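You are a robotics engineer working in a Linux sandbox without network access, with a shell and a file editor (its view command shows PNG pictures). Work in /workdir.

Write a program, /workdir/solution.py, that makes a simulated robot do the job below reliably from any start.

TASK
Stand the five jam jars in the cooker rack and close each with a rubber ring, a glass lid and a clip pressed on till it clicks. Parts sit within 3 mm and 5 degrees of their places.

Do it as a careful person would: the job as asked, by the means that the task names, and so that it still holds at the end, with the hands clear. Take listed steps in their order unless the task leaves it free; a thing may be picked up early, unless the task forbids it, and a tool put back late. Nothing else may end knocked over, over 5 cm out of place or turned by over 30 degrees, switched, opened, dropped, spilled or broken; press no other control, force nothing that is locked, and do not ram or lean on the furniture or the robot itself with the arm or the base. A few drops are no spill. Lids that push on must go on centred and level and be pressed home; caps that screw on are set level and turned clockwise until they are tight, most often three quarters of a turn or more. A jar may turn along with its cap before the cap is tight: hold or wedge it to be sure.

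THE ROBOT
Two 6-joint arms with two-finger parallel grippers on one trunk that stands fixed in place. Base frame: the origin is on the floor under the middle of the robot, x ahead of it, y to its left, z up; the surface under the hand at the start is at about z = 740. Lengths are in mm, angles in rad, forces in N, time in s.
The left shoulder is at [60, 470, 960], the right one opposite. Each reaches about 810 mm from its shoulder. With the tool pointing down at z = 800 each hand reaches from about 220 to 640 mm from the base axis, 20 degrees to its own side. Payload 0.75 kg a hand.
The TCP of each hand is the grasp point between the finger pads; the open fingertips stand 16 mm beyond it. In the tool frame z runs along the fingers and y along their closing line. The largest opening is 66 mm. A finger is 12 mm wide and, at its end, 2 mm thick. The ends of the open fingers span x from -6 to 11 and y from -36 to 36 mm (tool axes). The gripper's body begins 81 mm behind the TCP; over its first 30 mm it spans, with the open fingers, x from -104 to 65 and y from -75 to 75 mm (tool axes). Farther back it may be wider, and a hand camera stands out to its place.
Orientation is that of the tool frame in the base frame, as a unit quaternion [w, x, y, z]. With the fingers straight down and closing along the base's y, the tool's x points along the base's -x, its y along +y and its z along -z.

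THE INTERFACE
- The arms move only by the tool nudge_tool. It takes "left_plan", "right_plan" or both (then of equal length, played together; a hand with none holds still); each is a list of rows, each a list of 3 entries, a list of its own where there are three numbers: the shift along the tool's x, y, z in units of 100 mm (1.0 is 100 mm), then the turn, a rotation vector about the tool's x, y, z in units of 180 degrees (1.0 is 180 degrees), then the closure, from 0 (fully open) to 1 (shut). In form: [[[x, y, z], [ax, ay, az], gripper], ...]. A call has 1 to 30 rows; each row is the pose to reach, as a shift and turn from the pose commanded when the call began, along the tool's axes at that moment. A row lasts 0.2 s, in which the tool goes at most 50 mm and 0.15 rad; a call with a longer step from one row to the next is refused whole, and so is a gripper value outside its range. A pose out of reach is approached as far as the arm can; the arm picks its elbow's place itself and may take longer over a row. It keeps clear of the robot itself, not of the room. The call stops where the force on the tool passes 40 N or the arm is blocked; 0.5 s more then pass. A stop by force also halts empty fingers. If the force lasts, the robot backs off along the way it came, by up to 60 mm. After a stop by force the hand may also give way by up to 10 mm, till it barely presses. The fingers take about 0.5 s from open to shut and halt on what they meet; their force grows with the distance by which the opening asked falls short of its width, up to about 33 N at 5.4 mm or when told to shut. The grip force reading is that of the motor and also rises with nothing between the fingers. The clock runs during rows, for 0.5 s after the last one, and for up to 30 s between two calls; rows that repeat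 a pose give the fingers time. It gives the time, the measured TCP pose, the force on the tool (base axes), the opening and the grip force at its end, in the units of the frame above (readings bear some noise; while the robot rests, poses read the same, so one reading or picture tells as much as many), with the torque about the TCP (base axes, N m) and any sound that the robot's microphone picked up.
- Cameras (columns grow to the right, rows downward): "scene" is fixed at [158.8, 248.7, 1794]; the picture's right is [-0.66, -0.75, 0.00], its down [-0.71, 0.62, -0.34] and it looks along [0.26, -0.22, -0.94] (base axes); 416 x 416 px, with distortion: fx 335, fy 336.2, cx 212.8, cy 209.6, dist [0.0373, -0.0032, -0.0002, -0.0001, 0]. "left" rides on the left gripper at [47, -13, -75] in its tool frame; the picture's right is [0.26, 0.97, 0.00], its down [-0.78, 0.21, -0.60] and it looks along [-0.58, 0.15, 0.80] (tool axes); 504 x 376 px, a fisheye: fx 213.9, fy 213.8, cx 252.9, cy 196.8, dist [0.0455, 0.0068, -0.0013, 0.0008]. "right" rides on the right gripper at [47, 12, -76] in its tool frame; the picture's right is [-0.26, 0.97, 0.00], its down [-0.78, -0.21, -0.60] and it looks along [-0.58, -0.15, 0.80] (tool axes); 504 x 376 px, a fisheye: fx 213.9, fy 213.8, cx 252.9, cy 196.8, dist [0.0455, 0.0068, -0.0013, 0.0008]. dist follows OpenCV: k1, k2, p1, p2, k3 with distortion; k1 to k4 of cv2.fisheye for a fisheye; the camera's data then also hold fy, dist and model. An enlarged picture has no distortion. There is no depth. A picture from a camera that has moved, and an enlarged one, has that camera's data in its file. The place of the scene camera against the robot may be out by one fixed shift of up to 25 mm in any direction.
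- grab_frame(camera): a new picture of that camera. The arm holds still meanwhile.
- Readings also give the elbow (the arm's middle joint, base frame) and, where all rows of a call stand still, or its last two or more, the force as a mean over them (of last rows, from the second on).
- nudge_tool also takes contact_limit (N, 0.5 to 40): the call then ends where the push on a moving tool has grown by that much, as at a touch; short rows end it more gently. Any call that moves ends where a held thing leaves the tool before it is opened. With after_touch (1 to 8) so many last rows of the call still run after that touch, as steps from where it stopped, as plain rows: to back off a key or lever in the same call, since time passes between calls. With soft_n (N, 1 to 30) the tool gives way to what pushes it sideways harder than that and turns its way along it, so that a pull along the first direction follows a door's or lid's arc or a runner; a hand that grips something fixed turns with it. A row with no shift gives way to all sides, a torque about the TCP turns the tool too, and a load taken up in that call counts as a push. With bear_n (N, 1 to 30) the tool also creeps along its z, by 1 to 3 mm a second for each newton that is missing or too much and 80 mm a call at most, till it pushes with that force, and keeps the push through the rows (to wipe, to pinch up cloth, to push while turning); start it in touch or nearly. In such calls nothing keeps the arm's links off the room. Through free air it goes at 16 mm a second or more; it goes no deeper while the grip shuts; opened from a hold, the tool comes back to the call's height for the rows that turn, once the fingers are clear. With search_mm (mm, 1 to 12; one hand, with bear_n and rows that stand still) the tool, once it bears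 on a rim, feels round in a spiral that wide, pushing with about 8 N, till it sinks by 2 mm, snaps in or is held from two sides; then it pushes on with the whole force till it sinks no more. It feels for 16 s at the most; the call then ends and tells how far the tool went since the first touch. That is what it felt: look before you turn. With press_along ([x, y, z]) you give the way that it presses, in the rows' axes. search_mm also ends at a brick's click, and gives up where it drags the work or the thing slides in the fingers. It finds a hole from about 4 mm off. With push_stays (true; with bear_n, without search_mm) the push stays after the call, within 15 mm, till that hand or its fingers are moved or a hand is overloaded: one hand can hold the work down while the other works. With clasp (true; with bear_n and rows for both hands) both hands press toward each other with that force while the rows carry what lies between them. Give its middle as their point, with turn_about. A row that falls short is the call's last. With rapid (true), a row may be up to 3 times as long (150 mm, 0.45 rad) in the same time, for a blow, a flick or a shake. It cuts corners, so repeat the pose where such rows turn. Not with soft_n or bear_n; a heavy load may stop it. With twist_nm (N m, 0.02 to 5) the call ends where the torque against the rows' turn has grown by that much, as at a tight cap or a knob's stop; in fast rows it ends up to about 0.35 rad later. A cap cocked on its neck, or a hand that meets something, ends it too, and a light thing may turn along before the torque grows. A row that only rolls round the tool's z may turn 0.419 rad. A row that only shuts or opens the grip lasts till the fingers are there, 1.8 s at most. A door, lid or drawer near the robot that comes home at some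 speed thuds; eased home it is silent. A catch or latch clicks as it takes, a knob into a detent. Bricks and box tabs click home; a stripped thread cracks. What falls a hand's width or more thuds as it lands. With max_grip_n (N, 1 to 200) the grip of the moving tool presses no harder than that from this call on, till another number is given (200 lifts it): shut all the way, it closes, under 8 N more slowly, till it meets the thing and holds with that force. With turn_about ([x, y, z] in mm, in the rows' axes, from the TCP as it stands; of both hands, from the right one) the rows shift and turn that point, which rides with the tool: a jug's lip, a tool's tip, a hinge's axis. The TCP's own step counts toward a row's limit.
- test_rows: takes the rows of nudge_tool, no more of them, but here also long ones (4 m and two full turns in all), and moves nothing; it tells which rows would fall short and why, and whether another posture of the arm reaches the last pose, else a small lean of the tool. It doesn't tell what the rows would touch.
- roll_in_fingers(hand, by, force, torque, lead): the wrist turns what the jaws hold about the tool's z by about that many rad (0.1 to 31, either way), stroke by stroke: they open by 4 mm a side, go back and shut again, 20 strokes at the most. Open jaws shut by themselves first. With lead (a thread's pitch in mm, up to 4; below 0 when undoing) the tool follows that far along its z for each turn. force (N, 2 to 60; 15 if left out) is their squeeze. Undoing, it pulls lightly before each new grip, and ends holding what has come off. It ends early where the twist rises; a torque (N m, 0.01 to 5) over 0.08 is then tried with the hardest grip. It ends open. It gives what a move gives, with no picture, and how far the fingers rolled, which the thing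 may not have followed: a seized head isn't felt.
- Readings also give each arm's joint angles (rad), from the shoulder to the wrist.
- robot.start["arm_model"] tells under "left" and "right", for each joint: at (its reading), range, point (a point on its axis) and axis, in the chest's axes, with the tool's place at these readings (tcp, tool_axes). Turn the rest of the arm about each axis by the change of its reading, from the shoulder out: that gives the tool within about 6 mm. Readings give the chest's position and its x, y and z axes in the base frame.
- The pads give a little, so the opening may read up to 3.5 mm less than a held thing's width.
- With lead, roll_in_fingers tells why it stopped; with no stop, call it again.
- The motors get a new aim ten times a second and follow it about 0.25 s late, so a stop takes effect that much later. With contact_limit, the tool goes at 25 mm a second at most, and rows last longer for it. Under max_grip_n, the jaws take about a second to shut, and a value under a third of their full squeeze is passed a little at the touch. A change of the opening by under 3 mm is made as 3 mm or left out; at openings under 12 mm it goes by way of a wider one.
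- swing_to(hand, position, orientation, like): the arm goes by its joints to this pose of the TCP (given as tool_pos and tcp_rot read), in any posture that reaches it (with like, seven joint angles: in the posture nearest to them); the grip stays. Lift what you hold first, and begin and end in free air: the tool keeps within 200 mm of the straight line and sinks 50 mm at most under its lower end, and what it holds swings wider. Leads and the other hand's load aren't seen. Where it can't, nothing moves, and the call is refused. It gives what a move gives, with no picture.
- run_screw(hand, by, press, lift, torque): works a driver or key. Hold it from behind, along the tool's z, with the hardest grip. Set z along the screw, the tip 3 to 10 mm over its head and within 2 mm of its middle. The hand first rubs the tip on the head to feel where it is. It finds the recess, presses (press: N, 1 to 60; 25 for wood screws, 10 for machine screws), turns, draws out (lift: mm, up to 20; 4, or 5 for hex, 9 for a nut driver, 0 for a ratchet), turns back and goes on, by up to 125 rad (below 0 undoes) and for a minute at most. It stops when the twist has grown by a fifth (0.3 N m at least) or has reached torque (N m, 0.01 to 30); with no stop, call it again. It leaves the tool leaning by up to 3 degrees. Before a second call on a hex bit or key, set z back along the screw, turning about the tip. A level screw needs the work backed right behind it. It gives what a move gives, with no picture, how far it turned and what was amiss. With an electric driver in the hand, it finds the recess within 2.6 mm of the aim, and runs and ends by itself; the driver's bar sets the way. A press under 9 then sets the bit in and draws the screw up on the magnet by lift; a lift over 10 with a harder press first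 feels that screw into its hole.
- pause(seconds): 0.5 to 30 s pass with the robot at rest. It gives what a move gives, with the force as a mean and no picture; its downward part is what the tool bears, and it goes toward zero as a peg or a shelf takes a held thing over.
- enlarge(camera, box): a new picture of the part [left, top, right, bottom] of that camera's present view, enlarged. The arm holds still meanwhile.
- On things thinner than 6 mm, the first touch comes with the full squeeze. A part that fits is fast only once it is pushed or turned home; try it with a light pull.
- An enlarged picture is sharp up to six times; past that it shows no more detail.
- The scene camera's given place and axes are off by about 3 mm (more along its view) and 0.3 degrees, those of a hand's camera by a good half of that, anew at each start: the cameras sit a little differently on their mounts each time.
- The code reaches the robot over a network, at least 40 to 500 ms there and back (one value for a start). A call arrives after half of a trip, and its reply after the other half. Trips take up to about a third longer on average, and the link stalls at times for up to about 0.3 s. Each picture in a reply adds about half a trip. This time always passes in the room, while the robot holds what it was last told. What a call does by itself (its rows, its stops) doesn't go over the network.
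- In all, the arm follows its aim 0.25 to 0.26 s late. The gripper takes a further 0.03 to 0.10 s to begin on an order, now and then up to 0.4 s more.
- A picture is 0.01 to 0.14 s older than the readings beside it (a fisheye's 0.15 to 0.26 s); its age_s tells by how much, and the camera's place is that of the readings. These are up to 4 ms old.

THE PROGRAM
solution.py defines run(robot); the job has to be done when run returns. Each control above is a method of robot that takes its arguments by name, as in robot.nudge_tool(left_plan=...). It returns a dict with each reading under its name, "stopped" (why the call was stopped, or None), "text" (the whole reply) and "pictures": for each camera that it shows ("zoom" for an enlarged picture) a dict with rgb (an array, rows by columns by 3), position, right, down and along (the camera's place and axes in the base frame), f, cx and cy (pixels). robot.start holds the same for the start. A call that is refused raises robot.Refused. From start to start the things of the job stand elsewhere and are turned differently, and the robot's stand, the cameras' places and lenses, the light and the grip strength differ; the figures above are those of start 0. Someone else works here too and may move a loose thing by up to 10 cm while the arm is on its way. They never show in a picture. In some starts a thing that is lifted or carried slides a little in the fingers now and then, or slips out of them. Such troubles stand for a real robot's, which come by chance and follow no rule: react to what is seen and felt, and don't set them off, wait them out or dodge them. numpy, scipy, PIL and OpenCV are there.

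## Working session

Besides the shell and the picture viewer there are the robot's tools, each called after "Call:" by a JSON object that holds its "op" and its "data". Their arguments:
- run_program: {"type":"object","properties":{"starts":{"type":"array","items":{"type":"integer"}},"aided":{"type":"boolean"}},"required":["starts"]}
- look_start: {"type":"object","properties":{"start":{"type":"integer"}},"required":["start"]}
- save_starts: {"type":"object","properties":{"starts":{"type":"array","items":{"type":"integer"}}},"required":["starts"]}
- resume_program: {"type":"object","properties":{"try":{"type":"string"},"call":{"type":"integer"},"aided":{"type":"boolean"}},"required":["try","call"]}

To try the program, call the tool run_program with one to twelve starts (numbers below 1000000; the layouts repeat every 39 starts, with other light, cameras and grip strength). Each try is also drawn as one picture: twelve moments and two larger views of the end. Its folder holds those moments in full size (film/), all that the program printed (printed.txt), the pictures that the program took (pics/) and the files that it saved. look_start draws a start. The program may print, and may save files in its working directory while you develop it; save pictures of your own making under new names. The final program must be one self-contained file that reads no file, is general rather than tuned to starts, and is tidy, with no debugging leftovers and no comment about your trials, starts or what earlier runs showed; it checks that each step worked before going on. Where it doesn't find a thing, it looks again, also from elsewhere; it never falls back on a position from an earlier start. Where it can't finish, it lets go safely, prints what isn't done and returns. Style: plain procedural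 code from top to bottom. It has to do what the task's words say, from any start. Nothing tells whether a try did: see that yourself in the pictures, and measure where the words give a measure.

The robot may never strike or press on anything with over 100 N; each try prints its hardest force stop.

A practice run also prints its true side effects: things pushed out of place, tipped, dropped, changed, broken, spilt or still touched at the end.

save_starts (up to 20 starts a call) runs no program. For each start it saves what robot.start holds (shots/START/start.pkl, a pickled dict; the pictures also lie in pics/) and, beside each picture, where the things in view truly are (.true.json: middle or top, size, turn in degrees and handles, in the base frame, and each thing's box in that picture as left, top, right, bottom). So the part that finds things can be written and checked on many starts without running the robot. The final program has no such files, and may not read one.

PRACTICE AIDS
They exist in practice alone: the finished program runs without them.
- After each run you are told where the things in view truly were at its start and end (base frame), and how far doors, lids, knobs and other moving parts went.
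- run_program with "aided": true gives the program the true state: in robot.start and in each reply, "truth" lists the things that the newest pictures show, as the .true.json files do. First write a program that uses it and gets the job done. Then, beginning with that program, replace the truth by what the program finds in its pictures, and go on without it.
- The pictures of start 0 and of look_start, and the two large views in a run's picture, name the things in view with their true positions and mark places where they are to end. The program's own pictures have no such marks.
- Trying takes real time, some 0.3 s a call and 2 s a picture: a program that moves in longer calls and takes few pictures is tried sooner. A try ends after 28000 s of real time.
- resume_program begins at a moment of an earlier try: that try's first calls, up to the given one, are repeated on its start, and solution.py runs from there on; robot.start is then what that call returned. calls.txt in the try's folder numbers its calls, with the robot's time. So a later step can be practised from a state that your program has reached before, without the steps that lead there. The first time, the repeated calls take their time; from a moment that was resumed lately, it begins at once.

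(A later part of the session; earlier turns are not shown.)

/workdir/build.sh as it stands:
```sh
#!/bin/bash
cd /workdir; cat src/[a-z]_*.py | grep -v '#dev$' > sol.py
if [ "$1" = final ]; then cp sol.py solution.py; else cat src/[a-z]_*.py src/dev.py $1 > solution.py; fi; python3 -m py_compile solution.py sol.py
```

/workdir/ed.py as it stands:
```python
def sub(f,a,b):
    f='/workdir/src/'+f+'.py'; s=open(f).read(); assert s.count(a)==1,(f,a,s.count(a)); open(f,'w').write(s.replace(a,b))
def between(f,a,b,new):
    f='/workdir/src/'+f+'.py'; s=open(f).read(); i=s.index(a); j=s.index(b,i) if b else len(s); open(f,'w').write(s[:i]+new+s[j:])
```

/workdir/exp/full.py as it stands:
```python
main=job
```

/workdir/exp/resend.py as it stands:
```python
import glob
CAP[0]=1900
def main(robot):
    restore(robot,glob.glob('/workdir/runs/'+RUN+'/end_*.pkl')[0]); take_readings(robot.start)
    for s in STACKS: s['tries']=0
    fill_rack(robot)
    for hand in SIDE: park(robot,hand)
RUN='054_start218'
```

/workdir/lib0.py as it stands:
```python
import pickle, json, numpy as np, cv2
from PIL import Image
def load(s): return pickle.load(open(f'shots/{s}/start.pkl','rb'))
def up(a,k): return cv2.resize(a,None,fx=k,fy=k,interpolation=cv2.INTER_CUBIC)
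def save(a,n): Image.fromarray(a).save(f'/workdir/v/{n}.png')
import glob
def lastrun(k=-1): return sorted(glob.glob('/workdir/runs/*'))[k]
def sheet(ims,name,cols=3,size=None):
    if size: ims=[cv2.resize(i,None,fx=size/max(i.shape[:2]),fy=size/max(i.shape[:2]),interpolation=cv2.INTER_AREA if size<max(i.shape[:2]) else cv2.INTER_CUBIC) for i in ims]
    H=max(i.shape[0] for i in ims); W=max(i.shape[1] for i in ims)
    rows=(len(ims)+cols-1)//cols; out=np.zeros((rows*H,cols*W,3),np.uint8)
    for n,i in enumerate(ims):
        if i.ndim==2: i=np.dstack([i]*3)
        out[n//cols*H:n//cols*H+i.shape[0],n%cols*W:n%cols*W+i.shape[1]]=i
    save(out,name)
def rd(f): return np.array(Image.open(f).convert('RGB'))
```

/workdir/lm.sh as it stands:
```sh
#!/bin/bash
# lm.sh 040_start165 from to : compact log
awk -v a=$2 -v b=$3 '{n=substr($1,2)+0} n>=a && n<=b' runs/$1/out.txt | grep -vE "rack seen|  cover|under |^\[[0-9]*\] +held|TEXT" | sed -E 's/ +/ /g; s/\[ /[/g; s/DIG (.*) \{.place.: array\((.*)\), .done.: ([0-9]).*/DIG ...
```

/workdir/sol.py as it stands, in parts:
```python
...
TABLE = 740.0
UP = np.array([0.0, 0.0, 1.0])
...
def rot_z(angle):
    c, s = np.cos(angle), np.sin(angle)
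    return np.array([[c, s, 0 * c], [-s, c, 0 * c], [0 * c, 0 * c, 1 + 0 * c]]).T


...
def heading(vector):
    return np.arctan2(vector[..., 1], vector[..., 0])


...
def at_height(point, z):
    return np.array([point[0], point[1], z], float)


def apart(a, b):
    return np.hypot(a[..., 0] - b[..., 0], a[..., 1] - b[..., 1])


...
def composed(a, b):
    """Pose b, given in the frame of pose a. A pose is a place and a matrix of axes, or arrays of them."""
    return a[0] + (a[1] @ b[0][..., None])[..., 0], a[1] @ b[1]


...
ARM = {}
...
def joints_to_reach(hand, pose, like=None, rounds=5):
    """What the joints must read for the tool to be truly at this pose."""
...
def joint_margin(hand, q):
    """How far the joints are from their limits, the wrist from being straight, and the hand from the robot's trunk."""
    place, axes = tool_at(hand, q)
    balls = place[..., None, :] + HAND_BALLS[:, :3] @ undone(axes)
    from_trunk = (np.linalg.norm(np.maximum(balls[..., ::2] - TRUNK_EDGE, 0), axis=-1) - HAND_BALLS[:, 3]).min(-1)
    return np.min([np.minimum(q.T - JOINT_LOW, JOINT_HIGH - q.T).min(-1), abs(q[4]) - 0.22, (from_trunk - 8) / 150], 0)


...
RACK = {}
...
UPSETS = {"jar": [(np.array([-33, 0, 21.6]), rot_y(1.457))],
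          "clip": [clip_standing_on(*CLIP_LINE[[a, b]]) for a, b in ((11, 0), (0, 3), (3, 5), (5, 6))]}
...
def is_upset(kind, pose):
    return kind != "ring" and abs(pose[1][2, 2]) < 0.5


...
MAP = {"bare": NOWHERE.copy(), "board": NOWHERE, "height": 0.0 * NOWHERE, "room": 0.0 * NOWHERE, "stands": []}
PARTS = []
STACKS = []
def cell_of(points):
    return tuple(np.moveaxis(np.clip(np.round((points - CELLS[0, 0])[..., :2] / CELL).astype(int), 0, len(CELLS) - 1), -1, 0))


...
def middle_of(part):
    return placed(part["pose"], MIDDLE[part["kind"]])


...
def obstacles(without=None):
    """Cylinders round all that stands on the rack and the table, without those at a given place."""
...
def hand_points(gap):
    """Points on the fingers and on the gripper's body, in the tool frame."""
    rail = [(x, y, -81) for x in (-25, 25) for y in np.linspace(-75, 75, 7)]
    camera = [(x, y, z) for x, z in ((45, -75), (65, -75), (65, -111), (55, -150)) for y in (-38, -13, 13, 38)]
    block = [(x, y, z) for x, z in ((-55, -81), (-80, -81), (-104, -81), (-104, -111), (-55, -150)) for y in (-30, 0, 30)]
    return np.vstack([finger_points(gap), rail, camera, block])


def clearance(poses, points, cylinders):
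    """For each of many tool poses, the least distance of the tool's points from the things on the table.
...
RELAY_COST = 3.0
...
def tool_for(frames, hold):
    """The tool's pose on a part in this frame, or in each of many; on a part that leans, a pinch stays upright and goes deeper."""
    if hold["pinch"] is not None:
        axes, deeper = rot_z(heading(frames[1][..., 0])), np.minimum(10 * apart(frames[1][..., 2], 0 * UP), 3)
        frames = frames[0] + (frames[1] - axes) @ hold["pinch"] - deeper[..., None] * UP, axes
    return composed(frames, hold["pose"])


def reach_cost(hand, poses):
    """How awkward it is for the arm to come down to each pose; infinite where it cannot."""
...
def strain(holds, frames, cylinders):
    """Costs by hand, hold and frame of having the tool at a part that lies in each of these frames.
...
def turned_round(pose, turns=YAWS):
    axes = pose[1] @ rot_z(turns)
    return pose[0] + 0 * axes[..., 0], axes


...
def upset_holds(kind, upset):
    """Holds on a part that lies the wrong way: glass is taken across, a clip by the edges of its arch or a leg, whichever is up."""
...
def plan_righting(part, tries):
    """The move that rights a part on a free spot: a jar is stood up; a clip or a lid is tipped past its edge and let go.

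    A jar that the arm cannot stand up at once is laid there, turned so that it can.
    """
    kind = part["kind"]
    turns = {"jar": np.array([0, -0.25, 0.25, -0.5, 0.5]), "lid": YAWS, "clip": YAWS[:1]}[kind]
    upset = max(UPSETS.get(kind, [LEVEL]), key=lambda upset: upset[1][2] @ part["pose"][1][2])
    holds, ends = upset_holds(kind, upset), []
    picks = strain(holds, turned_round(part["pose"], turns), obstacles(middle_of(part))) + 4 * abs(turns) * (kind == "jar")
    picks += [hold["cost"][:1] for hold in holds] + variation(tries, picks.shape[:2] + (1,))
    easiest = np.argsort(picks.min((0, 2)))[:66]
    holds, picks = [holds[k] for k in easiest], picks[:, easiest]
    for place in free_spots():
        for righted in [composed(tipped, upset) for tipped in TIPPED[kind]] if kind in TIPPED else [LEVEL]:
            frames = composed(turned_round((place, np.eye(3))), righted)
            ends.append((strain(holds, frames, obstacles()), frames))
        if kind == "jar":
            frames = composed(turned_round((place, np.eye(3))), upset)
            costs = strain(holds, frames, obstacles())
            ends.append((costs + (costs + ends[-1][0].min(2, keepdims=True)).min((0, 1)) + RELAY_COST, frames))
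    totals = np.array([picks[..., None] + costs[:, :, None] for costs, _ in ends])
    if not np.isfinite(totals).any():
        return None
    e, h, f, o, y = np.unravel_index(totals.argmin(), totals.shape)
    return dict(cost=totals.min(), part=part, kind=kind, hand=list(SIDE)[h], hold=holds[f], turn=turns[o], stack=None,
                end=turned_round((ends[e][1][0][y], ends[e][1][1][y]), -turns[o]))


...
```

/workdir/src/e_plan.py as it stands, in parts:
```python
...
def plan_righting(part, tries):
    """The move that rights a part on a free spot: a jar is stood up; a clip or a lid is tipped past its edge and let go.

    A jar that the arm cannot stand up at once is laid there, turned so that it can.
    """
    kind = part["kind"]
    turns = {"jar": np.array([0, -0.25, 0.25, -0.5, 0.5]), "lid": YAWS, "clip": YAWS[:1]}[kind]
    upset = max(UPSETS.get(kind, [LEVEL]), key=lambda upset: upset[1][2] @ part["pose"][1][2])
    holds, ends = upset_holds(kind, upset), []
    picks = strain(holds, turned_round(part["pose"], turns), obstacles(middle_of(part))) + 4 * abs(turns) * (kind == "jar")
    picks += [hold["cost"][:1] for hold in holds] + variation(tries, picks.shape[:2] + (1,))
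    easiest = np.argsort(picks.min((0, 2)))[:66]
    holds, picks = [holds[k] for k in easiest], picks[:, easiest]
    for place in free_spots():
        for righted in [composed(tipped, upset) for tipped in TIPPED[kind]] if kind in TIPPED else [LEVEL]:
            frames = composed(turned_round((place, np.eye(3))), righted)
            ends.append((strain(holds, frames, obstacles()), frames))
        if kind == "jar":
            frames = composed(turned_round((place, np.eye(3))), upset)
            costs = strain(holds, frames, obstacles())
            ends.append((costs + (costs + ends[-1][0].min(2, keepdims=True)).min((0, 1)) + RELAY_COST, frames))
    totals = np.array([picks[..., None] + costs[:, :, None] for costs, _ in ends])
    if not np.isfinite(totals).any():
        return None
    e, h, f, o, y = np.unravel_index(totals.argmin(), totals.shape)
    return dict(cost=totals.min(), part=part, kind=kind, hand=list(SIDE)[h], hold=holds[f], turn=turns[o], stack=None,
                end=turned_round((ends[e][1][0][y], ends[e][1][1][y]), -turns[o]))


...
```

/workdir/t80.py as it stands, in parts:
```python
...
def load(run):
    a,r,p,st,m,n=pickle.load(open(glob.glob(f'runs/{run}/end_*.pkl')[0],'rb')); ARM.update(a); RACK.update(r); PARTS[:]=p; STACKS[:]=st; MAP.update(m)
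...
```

View /workdir/v/a.png

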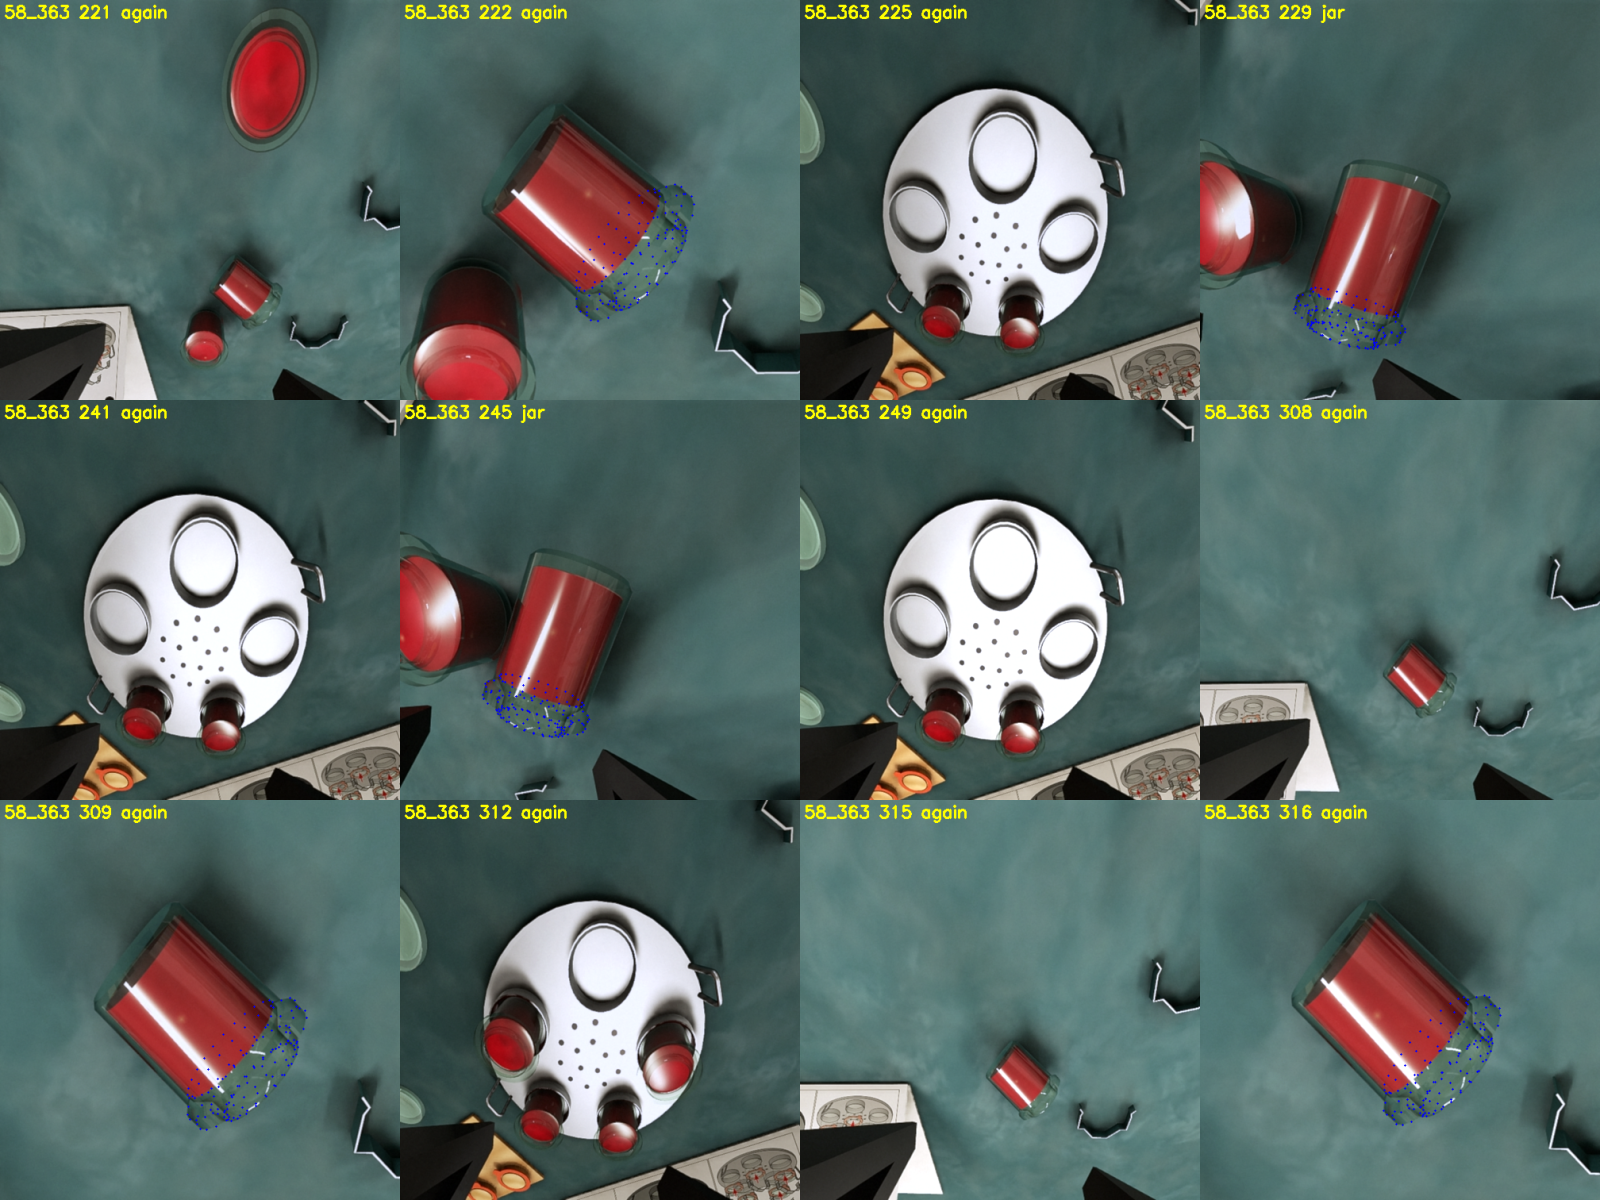

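```bash
cd /workdir && cat t14.py | head -20; cat > t101.py <<'E'
import pickle,glob
from sol import *
np.set_printoptions(precision=1,suppress=True,linewidth=200)
a,r,p,st,m,n=pickle.load(open(glob.glob('runs/058_start363/end_*.pkl')[0],'rb')); ARM.update(a); RACK.update(r); PARTS[:]=p; STACKS[:]=st; MAP.update(m)
part=[q for q in PARTS if q['kind']=='jar'][0]; print(part, np.degrees(heading(part['pose'][1][:,2])))
upset=UPSETS['jar'][0]; holds=upset_holds('jar',upset); turns=np.array([0,-.25,.25,-.5,.5])
fr=turned_round(part['pose'],turns); cyl=obstacles(middle_of(part)); print(cyl[apart(cyl,middle_of(part))<200])
for k,h in enumerate(holds[:72]):
    ps=tool_for(fr,h); room=clearance(ps,hand_points(66),cyl); q=joints_to_reach('left',ps); rc=reach_cost('left',ps)
    if joint_margin('left',q).max()>-.3: print(k//12,k%12,'room',room,'margin',joint_margin('left',q).round(2),'reach',rc)
print(plan_righting(part,0))
E
OMP_NUM_THREADS=1 timeout 100 python3 t101.py
```

```text
import pickle,sys,glob
from sol import *
from lib0 import *
from t12 import plan_picture
def state(d,k=0):
    a,r,p,st,m,n=pickle.load(open(sorted(glob.glob(d+'/state_*.pkl')+glob.glob(d+'/end_*.pkl'),key=lambda f:int(f.split('_')[-1][:-4]))[k],'rb')); ARM.update(a); RACK.update(r); PARTS[:]=p; STACKS[:]=st; MAP.update(m); [s.update(reopened=s.get("reopened") if isinstance(s.get("reopened"),list) else []) for s in STACKS]; MAP["stands"]=m.get("stands") or [q["pose"][0] for q in p if q["pose"][0][2]>750 and q["pose"][0][2]<770]; [(q.setdefault('misfits',0),q.setdefault('seated',False)) for q in PARTS]; return n
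if __name__=='__main__':
  ims=[]
  for d in sys.argv[1:]:
    d='runs/'+d; state(d); ims.append(plan_picture([v for v in pickle.load(open(d+'/views.pkl','rb')) if v['tag']=='survey']))
    print(d,[(p['kind'],p['pose'][0].round(),round(p['quality'],2)) for p in PARTS if p['quality']<.75])
  sheet(ims,'a',2)
def balanced_views(d):
    V=pickle.load(open(d+'/views.pkl','rb'))
    for h in SIDE:
        if 'balance' in ARM[h]: continue
        cal=[seen_from(v,h,s) for v in V if v['hand']==h and v['tag']=='' for q,s in ARM[h]['located'] if np.allclose(q,v['q'])]
        g=white_balance(cal)
        for v in V:
            if v['hand']==h: v['rgb']=np.uint8(np.minimum(v['rgb']*g,255))
{'kind': 'jar', 'pose': (array([694.2, 312.6, 763. ]), array([[ 0.1, -0.8,  0.6],
       [ 0.1,  0.6,  0.8],
       [-1. , -0. ,  0.1]])), 'quality': 1.5, 'seated': False, 'misfits': 0} 50.26418770003913
[[769.6 440.4  35.9 754. ]]
0 0 room [ 16.2   9.1 -19.3   2.7 -38.2] margin [-0.2 -0.2 -0.3 -0.2 -0.4] reach [inf inf inf inf inf]
0 1 room [ 20.9  13.4  24.    6.3 -16.7] margin [-0.2 -0.2 -0.2 -0.2 -0.3] reach [inf inf inf inf inf]
0 2 room [24.2 17.2 25.   9.4 29.4] margin [-0.2 -0.2 -0.2 -0.2 -0.2] reach [inf inf inf inf inf]
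0 3 room [24.5 20.4 25.3 12.  29.7] margin [-0.2 -0.2 -0.2 -0.2 -0.2] reach [inf inf inf inf inf]
0 4 room [24.8 22.9 25.6 13.9 30. ] margin [-0.2 -0.2 -0.2 -0.2 -0.2] reach [inf inf inf inf inf]
0 5 room [25.3 24.3 26.  15.4 30.4] margin [-0.2 -0.2 -0.2 -0.2 -0.2] reach [inf inf inf inf inf]
0 6 room [26.  25.1 28.1 19.3 31.6] margin [-0.2 -0.2 -0.2  0.1 -0.2] reach [inf inf inf  1. inf]
0 7 room [27.  26.2 30.1 23.5 31.3] margin [-0.2  0.1 -0.2  0.1 -0.2] reach [inf 1.3 inf 0.8 inf]
0 8 room [28.7 27.8 30.2 26.7 30.9] margin [-0.   0.2 -0.2 -0.1 -0.2] reach [inf 0.5 inf inf inf]
0 9 room [30.3 29.5 31.  28.9 31.7] margin [ 0.1  0.1 -0.2  0.  -0.2] reach [1.1 1.8 inf inf inf]
0 10 room [31.3 30.5 32.  -6.6 31.8] margin [ 0.2  0.1  0.   0.2 -0.2] reach [0.9 1.8 3.4 0.5 inf]
0 11 room [ 32.5  -3.6  33.2 -23.2  31.8] margin [ 0.2  0.2  0.1  0.1 -0.1] reach [1.4 0.8 1.8 1.  inf]
1 0 room [ 7.6 -3.  -3.  -6.2 -6.2] margin [-0.2 -0.2 -0.2 -0.2 -0.2] reach [inf inf inf inf inf]
1 1 room [16.5 16.9 19.7 13.2 18.3] margin [-0.2 -0.2 -0.2 -0.2 -0.2] reach [inf inf inf inf inf]
1 2 room [30.8 27.3 33.1 19.6 29.6] margin [-0.2 -0.2 -0.2 -0.2 -0.2] reach [inf inf inf inf inf]
1 3 room [33.2 32.1 36.7 24.8 29.6] margin [-0.2 -0.2 -0.2 -0.2 -0.2] reach [inf inf inf inf inf]
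1 4 room [35.9 35.4 36.8 29.1 29.6] margin [-0.2 -0.2 -0.2 -0.2 -0.2] reach [inf inf inf inf inf]
1 5 room [39.  36.8 36.8 29.6 29.6] margin [-0.2 -0.2 -0.2 -0.2 -0.2] reach [inf inf inf inf inf]
1 6 room [42.6 36.9 36.9 29.6 29.6] margin [-0.2 -0.2 -0.2  0.1 -0.2] reach [inf inf inf 1.4 inf]
1 7 room [45.2 36.9 36.9 29.6 29.6] margin [-0.2 -0.2 -0.2  0.2 -0.2] reach [inf inf inf 0.6 inf]
1 8 room [45.2 36.9 36.9 29.6 29.6] margin [-0.2  0.  -0.2  0.2 -0.2] reach [inf 3.9 inf 0.6 inf]
1 9 room [45.2 36.9 36.9 29.6 29.6] margin [-0.2  0.  -0.2  0.2 -0.2] reach [inf 2.9 inf 0.9 inf]
1 10 room [45.2 36.9 36.9 29.6 29.6] margin [-0.2  0.  -0.2  0.1 -0.3] reach [inf 4.1 inf 1.5 inf]
1 11 room [42.8 33.5 33.5 24.7 24.7] margin [-0.3 -0.1 -0.3  0.1 -0.3] reach [inf inf inf 3.2 inf]
2 0 room [  7.6 -19.3  17.3 -38.2  16.2] margin [-0.2 -0.3 -0.2 -0.3 -0.2] reach [inf inf inf inf inf]
2 1 room [ 16.6  14.1  23.5 -16.7  22.2] margin [-0.2 -0.2 -0.2 -0.3 -0.2] reach [inf inf inf inf inf]
2 2 room [30.5 20.8 28.8 16.5 28.9] margin [-0.2 -0.2 -0.2 -0.2 -0.2] reach [inf inf inf inf inf]
2 3 room [33.  33.  33.7 26.  32.5] margin [-0.2 -0.2 -0.2 -0.2 -0.2] reach [inf inf inf inf inf]
2 4 room [35.7 36.2 36.9 30.8 31.9] margin [-0.2 -0.2 -0.2 -0.2 -0.2] reach [inf inf inf inf inf]
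2 5 room [38.8 37.4 37.3 30.5 30.7] margin [-0.2 -0.2 -0.2 -0.1 -0.2] reach [inf inf inf inf inf]
2 6 room [42.4 38.5 37.5 31.7 31.1] margin [-0.2 -0.2 -0.2 -0.  -0.2] reach [inf inf inf inf inf]
2 7 room [45.1 38.3 37.7 32.2 31.5] margin [-0.2 -0.2 -0.2  0.  -0.2] reach [inf inf inf 3.8 inf]
2 8 room [45.1 38.2 37.9 31.9 31.7] margin [-0.2 -0.2 -0.2 -0.  -0.2] reach [inf inf inf inf inf]
2 9 room [ 45.1  38.2  29.7  31.9 -33.5] margin [-0.2 -0.2 -0.2 -0.2 -0.3] reach [inf inf inf inf inf]
2 10 room [ 45.1  38.1 -12.4  31.8 -68.9] margin [-0.2 -0.2 -0.3 -0.2 -0.3] reach [inf inf inf inf inf]
2 11 room [ 34.1  38.1 -29.   31.8 -23.2] margin [-0.3 -0.2 -0.3 -0.2 -0.3] reach [inf inf inf inf inf]
3 0 room [ 29.5 -18.8  32.1 -39.9  31.9] margin [ 0.2  0.2  0.1 -0.2 -0.2] reach [1.  1.6 2.8 inf inf]
3 1 room [ 30.3  29.5  31.1 -18.5  31.7] margin [ 0.1  0.1 -0.2 -0.1 -0.2] reach [ 1.  2. inf inf inf]
3 2 room [29.5 28.8 30.2 28.3 30.9] margin [ 0.   0.2 -0.2 -0.2 -0.2] reach [3.1 0.6 inf inf inf]
3 3 room [29.8 28.9 30.4 27.7 31.4] margin [-0.2  0.1 -0.2  0.  -0.2] reach [inf 1.1 inf 3.1 inf]
3 4 room [28.8 27.  29.5 26.  31.8] margin [-0.2 -0.2 -0.2  0.  -0.2] reach [inf inf inf 4.5 inf]
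3 5 room [28.2 23.8 28.9 22.4 30.5] margin [-0.2 -0.2 -0.2 -0.  -0.2] reach [inf inf inf inf inf]
3 6 room [27.7 23.3 28.4 19.2 30.9] margin [-0.2 -0.2 -0.2 -0.2 -0.2] reach [inf inf inf inf inf]
3 7 room [27.3 22.  28.1 16.1 31.2] margin [-0.2 -0.2 -0.2 -0.2 -0.2] reach [inf inf inf inf inf]
3 8 room [26.7 19.9 27.5 13.  31.4] margin [-0.2 -0.2 -0.2 -0.2 -0.2] reach [inf inf inf inf inf]
3 9 room [25.4 17.3 26.2  9.4 29.1] margin [-0.2 -0.2 -0.2 -0.2 -0.3] reach [inf inf inf inf inf]
3 10 room [21.1 13.9 16.3  6.5 -5.5] margin [-0.2 -0.2 -0.3 -0.2 -0.5] reach [inf inf inf inf inf]
3 11 room [ 13.8  10.1  -3.9   4.5 -22. ] margin [-0.3 -0.2 -0.4 -0.2 -0.5] reach [inf inf inf inf inf]
4 0 room [29.7 22.6 22.6 -8.5 -8.5] margin [-0.2 -0.  -0.2  0.1 -0.3] reach [inf inf inf 1.6 inf]
4 1 room [45.2 36.9 36.9 29.6 29.6] margin [-0.2  0.  -0.2  0.2 -0.2] reach [inf 3.1 inf 0.9 inf]
4 2 room [45.2 36.9 36.9 29.6 29.6] margin [-0.2  0.  -0.2  0.2 -0.2] reach [inf 3.6 inf 0.6 inf]
4 3 room [45.2 36.9 36.9 29.6 29.6] margin [-0.2 -0.1 -0.2  0.2 -0.2] reach [inf inf inf 0.6 inf]
4 4 room [45.2 36.9 36.9 29.6 29.6] margin [-0.2 -0.2 -0.2  0.1 -0.2] reach [inf inf inf 1.3 inf]
4 5 room [45.2 36.8 36.8 29.6 29.6] margin [-0.2 -0.2 -0.2 -0.1 -0.2] reach [inf inf inf inf inf]
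4 6 room [43.1 36.8 36.8 29.6 29.6] margin [-0.2 -0.2 -0.2 -0.2 -0.2] reach [inf inf inf inf inf]
4 7 room [40.  36.9 36.9 29.6 29.6] margin [-0.2 -0.2 -0.2 -0.2 -0.2] reach [inf inf inf inf inf]
4 8 room [37.  34.7 36.9 26.2 29.6] margin [-0.2 -0.2 -0.2 -0.2 -0.2] reach [inf inf inf inf inf]
4 9 room [33.5 29.6 29.6 19.6 29.1] margin [-0.2 -0.2 -0.2 -0.2 -0.2] reach [inf inf inf inf inf]
4 10 room [21.2 12.  18.1  3.7 15.6] margin [-0.2 -0.2 -0.2 -0.2 -0.2] reach [inf inf inf inf inf]
4 11 room [ 2.6 -0.8  0.1 -1.6 -0.1] margin [-0.3 -0.3 -0.3 -0.3 -0.3] reach [inf inf inf inf inf]
5 0 room [ 29.5  38.1 -18.8  31.9 -48.1] margin [-0.2 -0.2 -0.3 -0.2 -0.3] reach [inf inf inf inf inf]
5 1 room [ 45.1  38.2  -0.6  31.9 -32.9] margin [-0.2 -0.2 -0.2 -0.2 -0.3] reach [inf inf inf inf inf]
5 2 room [45.1 38.2 10.3 31.9 -3.9] margin [-0.2 -0.2 -0.2 -0.1 -0.2] reach [inf inf inf inf inf]
5 3 room [ 45.1  38.3  36.5  32.2 -26.7] margin [-0.2 -0.2 -0.2  0.  -0.2] reach [inf inf inf 4.3 inf]
5 4 room [45.1 38.5 37.5 31.8 27.2] margin [-0.2 -0.2 -0.2  0.  -0.2] reach [inf inf inf 4.4 inf]
5 5 room [45.1 37.4 37.3 30.5 30.7] margin [-0.2 -0.2 -0.2 -0.1 -0.2] reach [inf inf inf inf inf]
5 6 room [42.9 37.6 38.4 30.9 31.9] margin [-0.2 -0.2 -0.2 -0.2 -0.2] reach [inf inf inf inf inf]
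5 7 room [39.8 37.8 38.2 31.2 32.5] margin [-0.2 -0.2 -0.2 -0.2 -0.2] reach [inf inf inf inf inf]
5 8 room [36.8 35.4 37.5 24.6 32.2] margin [-0.2 -0.2 -0.2 -0.2 -0.2] reach [inf inf inf inf inf]
5 9 room [33.2 23.6 32.6  7.8 30.5] margin [-0.2 -0.2 -0.2 -0.3 -0.2] reach [inf inf inf inf inf]
5 10 room [21.1  5.5 26.3 -5.5 26.1] margin [-0.2 -0.3 -0.2 -0.3 -0.2] reach [inf inf inf inf inf]
5 11 room [  2.5  -3.9   8.4 -22.   15.4] margin [-0.3 -0.3 -0.2 -0.3 -0.2] reach [inf inf inf inf inf]
None
```

```bash
cd /workdir && python3 - <<'E'
from ed import *
sub('e_plan','''    easiest = np.argsort(picks.min((0, 2)))[:66]
    holds, picks = [holds[k] for k in easiest], picks[:, easiest]
''','''    easiest, square = np.argsort(picks.min((0, 2)))[:66], [hold for hold in holds if hold["cost"][0] < 0.1][:24]
    holds, picks = [holds[k] for k in easiest], picks[:, easiest]
''')
sub('e_plan','''            frames = composed(turned_round((place, np.eye(3))), upset)
            costs = strain(holds, frames, obstacles())
            ends.append((costs + (costs + ends[-1][0].min(2, keepdims=True)).min((0, 1)) + RELAY_COST, frames))
''','''            lying = composed(frames, upset)
            onward = strain(square, lying, obstacles()) + strain(square, frames, obstacles()).min(2, keepdims=True)
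            ends.append((strain(holds, lying, obstacles()) + onward.min((0, 1)) + RELAY_COST, lying))
''')
E
./build.sh exp/full.py
cat > t102.py <<'E'
import pickle,glob,time,sys
from sol import *
np.set_printoptions(precision=1,suppress=True,linewidth=200)
a,r,p,st,m,n=pickle.load(open(glob.glob('runs/058_start363/end_*.pkl')[0],'rb')); ARM.update(a); RACK.update(r); PARTS[:]=p; STACKS[:]=st; MAP.update(m)
part=[q for q in PARTS if q['kind']=='jar'][0]
rng=np.random.default_rng(int(sys.argv[1]))
for k in range(int(sys.argv[2])):
    if k or int(sys.argv[1]):
        while True:
            pl=np.array([rng.uniform(280,800),rng.uniform(60,560),TABLE])
            if apart(pl,RACK['centre'])>160 and MAP['height'][cell_of(pl)]<TABLE+1 and (k%2==0 or pl[0]>650): break
        part['pose']=composed((pl,rot_z(rng.uniform(0,6.28))),UPSETS['jar'][0])
    s=f"{middle_of(part)[:2]} {np.degrees(heading(part['pose'][1][:,2])):.0f}"; t=time.time()
    for _ in range(3):
        mv=plan_righting(part,0)
        if mv is None: s+=' NONE'; break
        part['pose']=mv['end']; s+=f" {mv['hand']} {mv['cost']:.1f}"
        if not is_upset('jar',part['pose']): s+=' UP'; break
        part['pose']=composed((at_height(middle_of(part),TABLE),rot_z(heading(part['pose'][1][:,2]))),UPSETS['jar'][0])
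    print(s,round(time.time()-t),flush=True)
E
(OMP_NUM_THREADS=1 timeout 500 python3 t102.py 0 14 > o1.txt &  OMP_NUM_THREADS=1 timeout 500 python3 t102.py 1 14 > o2.txt; wait); cat o1.txt o2.txt
```

```text
[715.2 337.9] 50 left 5.4 left 0.0 UP 13
[703.1 516.5] -142 left 0.3 UP 6
[659.1 331.9] -24 left 3.3 left 0.1 UP 12
[704.1  61.5] -51 NONE 6
[297.4 424.6] 63 left 0.1 UP 6
[728.9 330.5] 108 left 2.6 UP 7
[344.8 395.5] -127 left 0.3 UP 7
[798.6 550.6] -113 left 7.4 UP 7
[618.4 404.1] 140 left 0.2 UP 6
[765.9 239. ] -154 left 49.9 UP 6
[447.5 357. ] 122 left 0.2 UP 6
[689.1 179.8] -45 left 3.9 left 0.1 UP 13
[310.3 227.9] 54 left 0.1 UP 7
[773.4 290.2] -87 NONE 7
[546.  535.1] 52 left 0.1 UP 7
[690.2 211.5] 163 left 0.3 UP 6
[349.6 261.4] 73 left 0.1 UP 6
[790. 541.] -99 NONE 6
[561.3 198.3] 58 left 0.5 UP 6
[784.2 317.9] 42 left 8.8 left 0.0 UP 13
[604.4 448.5] -139 left 0.2 UP 6
[723.4 356.3] 94 left 2.7 UP 7
[717.  314.8] -176 left 0.4 UP 7
[671.5 134.2] -65 left 5.0 left 0.0 UP 13
[635.2 453.3] 69 left 1.2 UP 6
[697.  155.6] 29 left 7.6 right 0.1 UP 12
[724.6 490.8] -45 left 4.6 left 0.0 UP 13
[654.4 477.6] 101 left 1.2 UP 6
```

```bash
cd /workdir && sed -i 's/np.array(\[0, -0.25, 0.25, -0.5, 0.5\])/np.array([0, -0.25, 0.25, -0.5, 0.5, -0.7, 0.7])/' src/e_plan.py && ./build.sh exp/full.py && (OMP_NUM_THREADS=1 timeout 500 python3 t102.py 0 14 > o1.txt &  OMP_NUM_THREADS=1 timeout 500 python3 t102.py 1 14 > o2.txt; wait); cat o1.txt o2.txt | awk 'NR==4||NR==8||NR==10||NR==14||NR==18||NR==20||NR==1'
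```

```text
[715.2 337.9] 50 left 5.4 left 0.0 UP 13
[704.1  61.5] -51 NONE 7
[798.6 550.6] -113 left 7.4 UP 6
[765.9 239. ] -154 left 15.3 right 0.1 UP 12
[773.4 290.2] -87 left 11.7 left 0.1 UP 12
[790. 541.] -99 left 7.6 UP 7
[784.2 317.9] 42 left 8.8 left 0.0 UP 13
```

```bash
cd /workdir && sed -i "s/CAP\[0\]=1900/CAP[0]=1250/; s/^RUN=.*/RUN='058_start363'/" exp/resend.py && ./build.sh exp/resend.py && tail -2 runs/058_start363/calls.txt | cut -c1-200
```

```text
739 1140.2 s swing_to
740 1141.1 s nudge_tool
```

Call:
{"op": "resume_program", "data": {"try": "058_start363", "call": 740}}

```text
start 363: the program ran to its end; ended at 1561 s after 253 calls; force stops 0; side effects: none; picture: runs/059_start363/film.png
truly, at the start (base frame, mm): cooker rack middle [541.0, 15.0, 761.0], turned -91.0 degrees; jam jar middle [764.0, 299.0, 773.0], turned -91.0 degrees; rubber ring middle [648.0, -197.0, 761.0], turned -66.0 degrees; glass lid middle [370.0, -82.0, 745.0], turned -116.0 degrees; jam jar middle [674.0, 291.0, 773.0], turned 18.0 degrees; rubber ring middle [654.0, -279.0, 761.0], turned -121.0 degrees; glass lid middle [475.0, -245.0, 745.0], turned -95.0 degrees; jam jar middle [366.0, 97.0, 773.0], turned 150.0 degrees; rubber ring middle [659.0, -367.0, 761.0], turned -81.0 degrees; glass lid middle [467.0, -331.0, 745.0], turned 4.0 degrees; jam jar middle [565.0, 344.0, 773.0], turned -41.0 degrees; rubber ring middle [573.0, -246.0, 761.0], turned -46.0 degrees; glass lid middle [385.0, -197.0, 745.0], turned -4.0 degrees; jam jar middle [425.0, 390.0, 773.0], turned -155.0 degrees; rubber ring middle [577.0, -328.0, 761.0], turned -101.0 degrees; glass lid middle [368.0, -306.0, 745.0], turned -23.0 degrees
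truly, at the end (base frame, mm): cooker rack middle [541.0, 15.0, 761.0], turned -91.0 degrees; jam jar middle [568.0, 85.0, 781.0], turned -152.0 degrees; rubber ring middle [478.0, 57.0, 809.0], turned -56.0 degrees; glass lid middle [568.0, 85.0, 816.0], turned -85.0 degrees; jam jar middle [482.0, 60.0, 781.0], turned -92.0 degrees; rubber ring middle [565.0, 82.0, 809.0], turned -46.0 degrees; glass lid middle [481.0, -30.0, 816.0], turned -4.0 degrees; jam jar middle [565.0, -58.0, 781.0], turned 102.0 degrees; glass lid middle [483.0, 60.0, 816.0], turned 158.0 degrees; jam jar middle [481.0, -30.0, 781.0], turned 6.0 degrees; glass lid middle [565.0, -59.0, 816.0], turned -124.0 degrees; jam jar middle [618.0, 14.0, 781.0], turned -78.0 degrees; rubber ring middle [615.0, 12.0, 809.0], turned -62.0 degrees; glass lid middle [618.0, 14.0, 816.0], turned -20.0 degrees; jar clip middle [565.0, -58.0, 815.0], turned 164.0 degrees; jar clip middle [482.0, 60.0, 815.0], turned 89.0 degrees
```

```bash
cd /workdir; ./lm.sh 059_start363 740 1000 150 | grep -v "stray\|kept" | head -60
```

```text
[740] MOVE jar left -67 66 5.36 [694.2 312.6 763. ] -> [461.9 351.5 761.6] relay
[744] upset jar 0.78 [0.8 0.3 -0.8] deg [0.2 -0.2 0.2]
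[753] grip jar 45.4 miss [0.4 0.3 -0.7] F [-4.8 1.5 1.8] 22.97
[765] upset jar 0.74 [2.8 7.1 0.6] deg [13.6 -4.2 -4.3]
[765] MOVE jar left -23 66 0.04 [464.7 358.6 762.2] -> [350. 240. 740.] relay
[772] upset jar 0.94 [1. -0.8 -0.9] deg [0.3 1.2 -0.4]
[778] grip jar 45.7 miss [0.6 -1. 1. ] F [-1.9 0.8 2.8] 23.77
[780] SWING REFUSED [0.6 0.4 1.6 0. 1.5 0.1]
[792] sight jar 0.89 [3.6 -1.8 -0.6] deg [0. 0. 150.]
[792] MOVE jar left 20 66 0.39 [353.6 238.2 739.4] -> [481.5 57.9 748. ] seat
[797] sight jar 0.77 [0.2 -0.1 0.1] deg [0. 0. 0.]
[803] grip jar 54.7 miss [-1.4 -0.6 1.2] F [1.5 0. 6.8] 54.7
[804] STOP stopped in row 6 (left hand): the held thing left the tool; the commanded pose is now the measured one
[804] PUT FAILED 0.0
[810] sight jar 0.85 [-0.6 -2.1 -0.7] deg [0. 0. 0.]
[813] MOVE jar left 20 66 0.9 [349.2 238. 739.3] -> [481.5 57.9 748. ] seat
[817] sight jar 0.77 [-1.3 0.9 0.4] deg [0. 0. 0.]
[823] grip jar 54.7 miss [0.4 -0.3 -0.3] F [1.1 -0.1 4.6] 54.7
[835] down True miss [0.1 0.1 1.1] F [0.3 -0.5 0.1] 54.7
[838] sight jar 0.76 [0.6 -0.1 -0.3] deg [0. 0. 90.]
[838] MOVE ring right 20 32 1.31 [656.1 -193.3 760. ] -> [483.1 57.4 808. ] seat
[845] sight ring 1.03 [0.2 -1.4 -0.2] deg [0. 0. 0.]
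[851] gentle 13.3
[852] grip ring 12.2 miss [-0.9 -0.9 -2.2] F [-1.1 -0.2 1.4] 12.1
[865] down True miss [1. 1.4 4.4] F [0.9 2.4 5.5] 12.2
[869] sight ring 1.03 [1.5 0.9 0. ] deg [0. 0. 0.]
[869] MOVE lid right 32 66 0.81 [474.2 -333. 740. ] -> [484.8 58.7 810. ] seat
[876] sight lid 0.85 [0.8 0.7 0.2] deg [0. 0. 0.]
[881] grip lid 54.4 miss [0.1 -0.3 0.3] F [-3.5 -1.8 2.8] 54.4
[895] down True miss [0.2 0.1 2. ] F [-0.5 -0.2 1. ] 54.4
[898] sight lid 0.98 [0.4 -0.4 0.2] deg [0. 0. 150.]
[898] MOVE clip left 43 17 6.75 [776.6 440.6 740. ] -> [430. 360. 740.] relay
[905] sight clip 0.94 [-0.7 -0.2 1. ] deg [0. 0. 0.4]
[912] grip clip 1.4 miss [0.6 -1.1 -0.1] F [-9.1 -0.4 2.5] 1.4
[927] sight clip 0.92 [-0.2 -0.4 0.2] deg [0. 0. 1.3]
[927] MOVE clip left -40 66 0.98 [429.8 359.6 740.2] -> [492.1 58.3 821.4] seat
[932] sight clip 0.95 [0.1 0.2 0.9] deg [0. 0. 0.3]
[939] grip clip 61.2 miss [1. -0.7 -0. ] F [-1.9 1.4 1.6] 61.2
[954] down True miss [1.1 0.1 2.3] F [-3.2 3.5 4.2] 61.2
[964] press 42 F [-0.8 2. 32.4] moved [0.9 -0.6 -2. ] 0.19 []
[965] press 46 F [-0.8 1.7 35.2] moved [0.9 -0.6 -2.1] 0.19 []
[978] down True miss [0.2 -0.9 2.7] F [-3.5 3.5 4.8] 61.2
[985] press 30 F [-3.7 2.8 24.6] moved [-1.1 -0.9 -2.2] 0.39 ['heard: snap']
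[989] left clip 0.91 [-1.6 -1.8 0.5] deg [0.2 -0.9 -0.1]
[992] real 509.62 cpu 40.12
[992] DONE [4, 4, 4, 4, 4]
```

```bash
cd /workdir && rm -rf src_old11 && cp -r src src_old11 && ./build.sh exp/full.py
```

```text
(no output)
```

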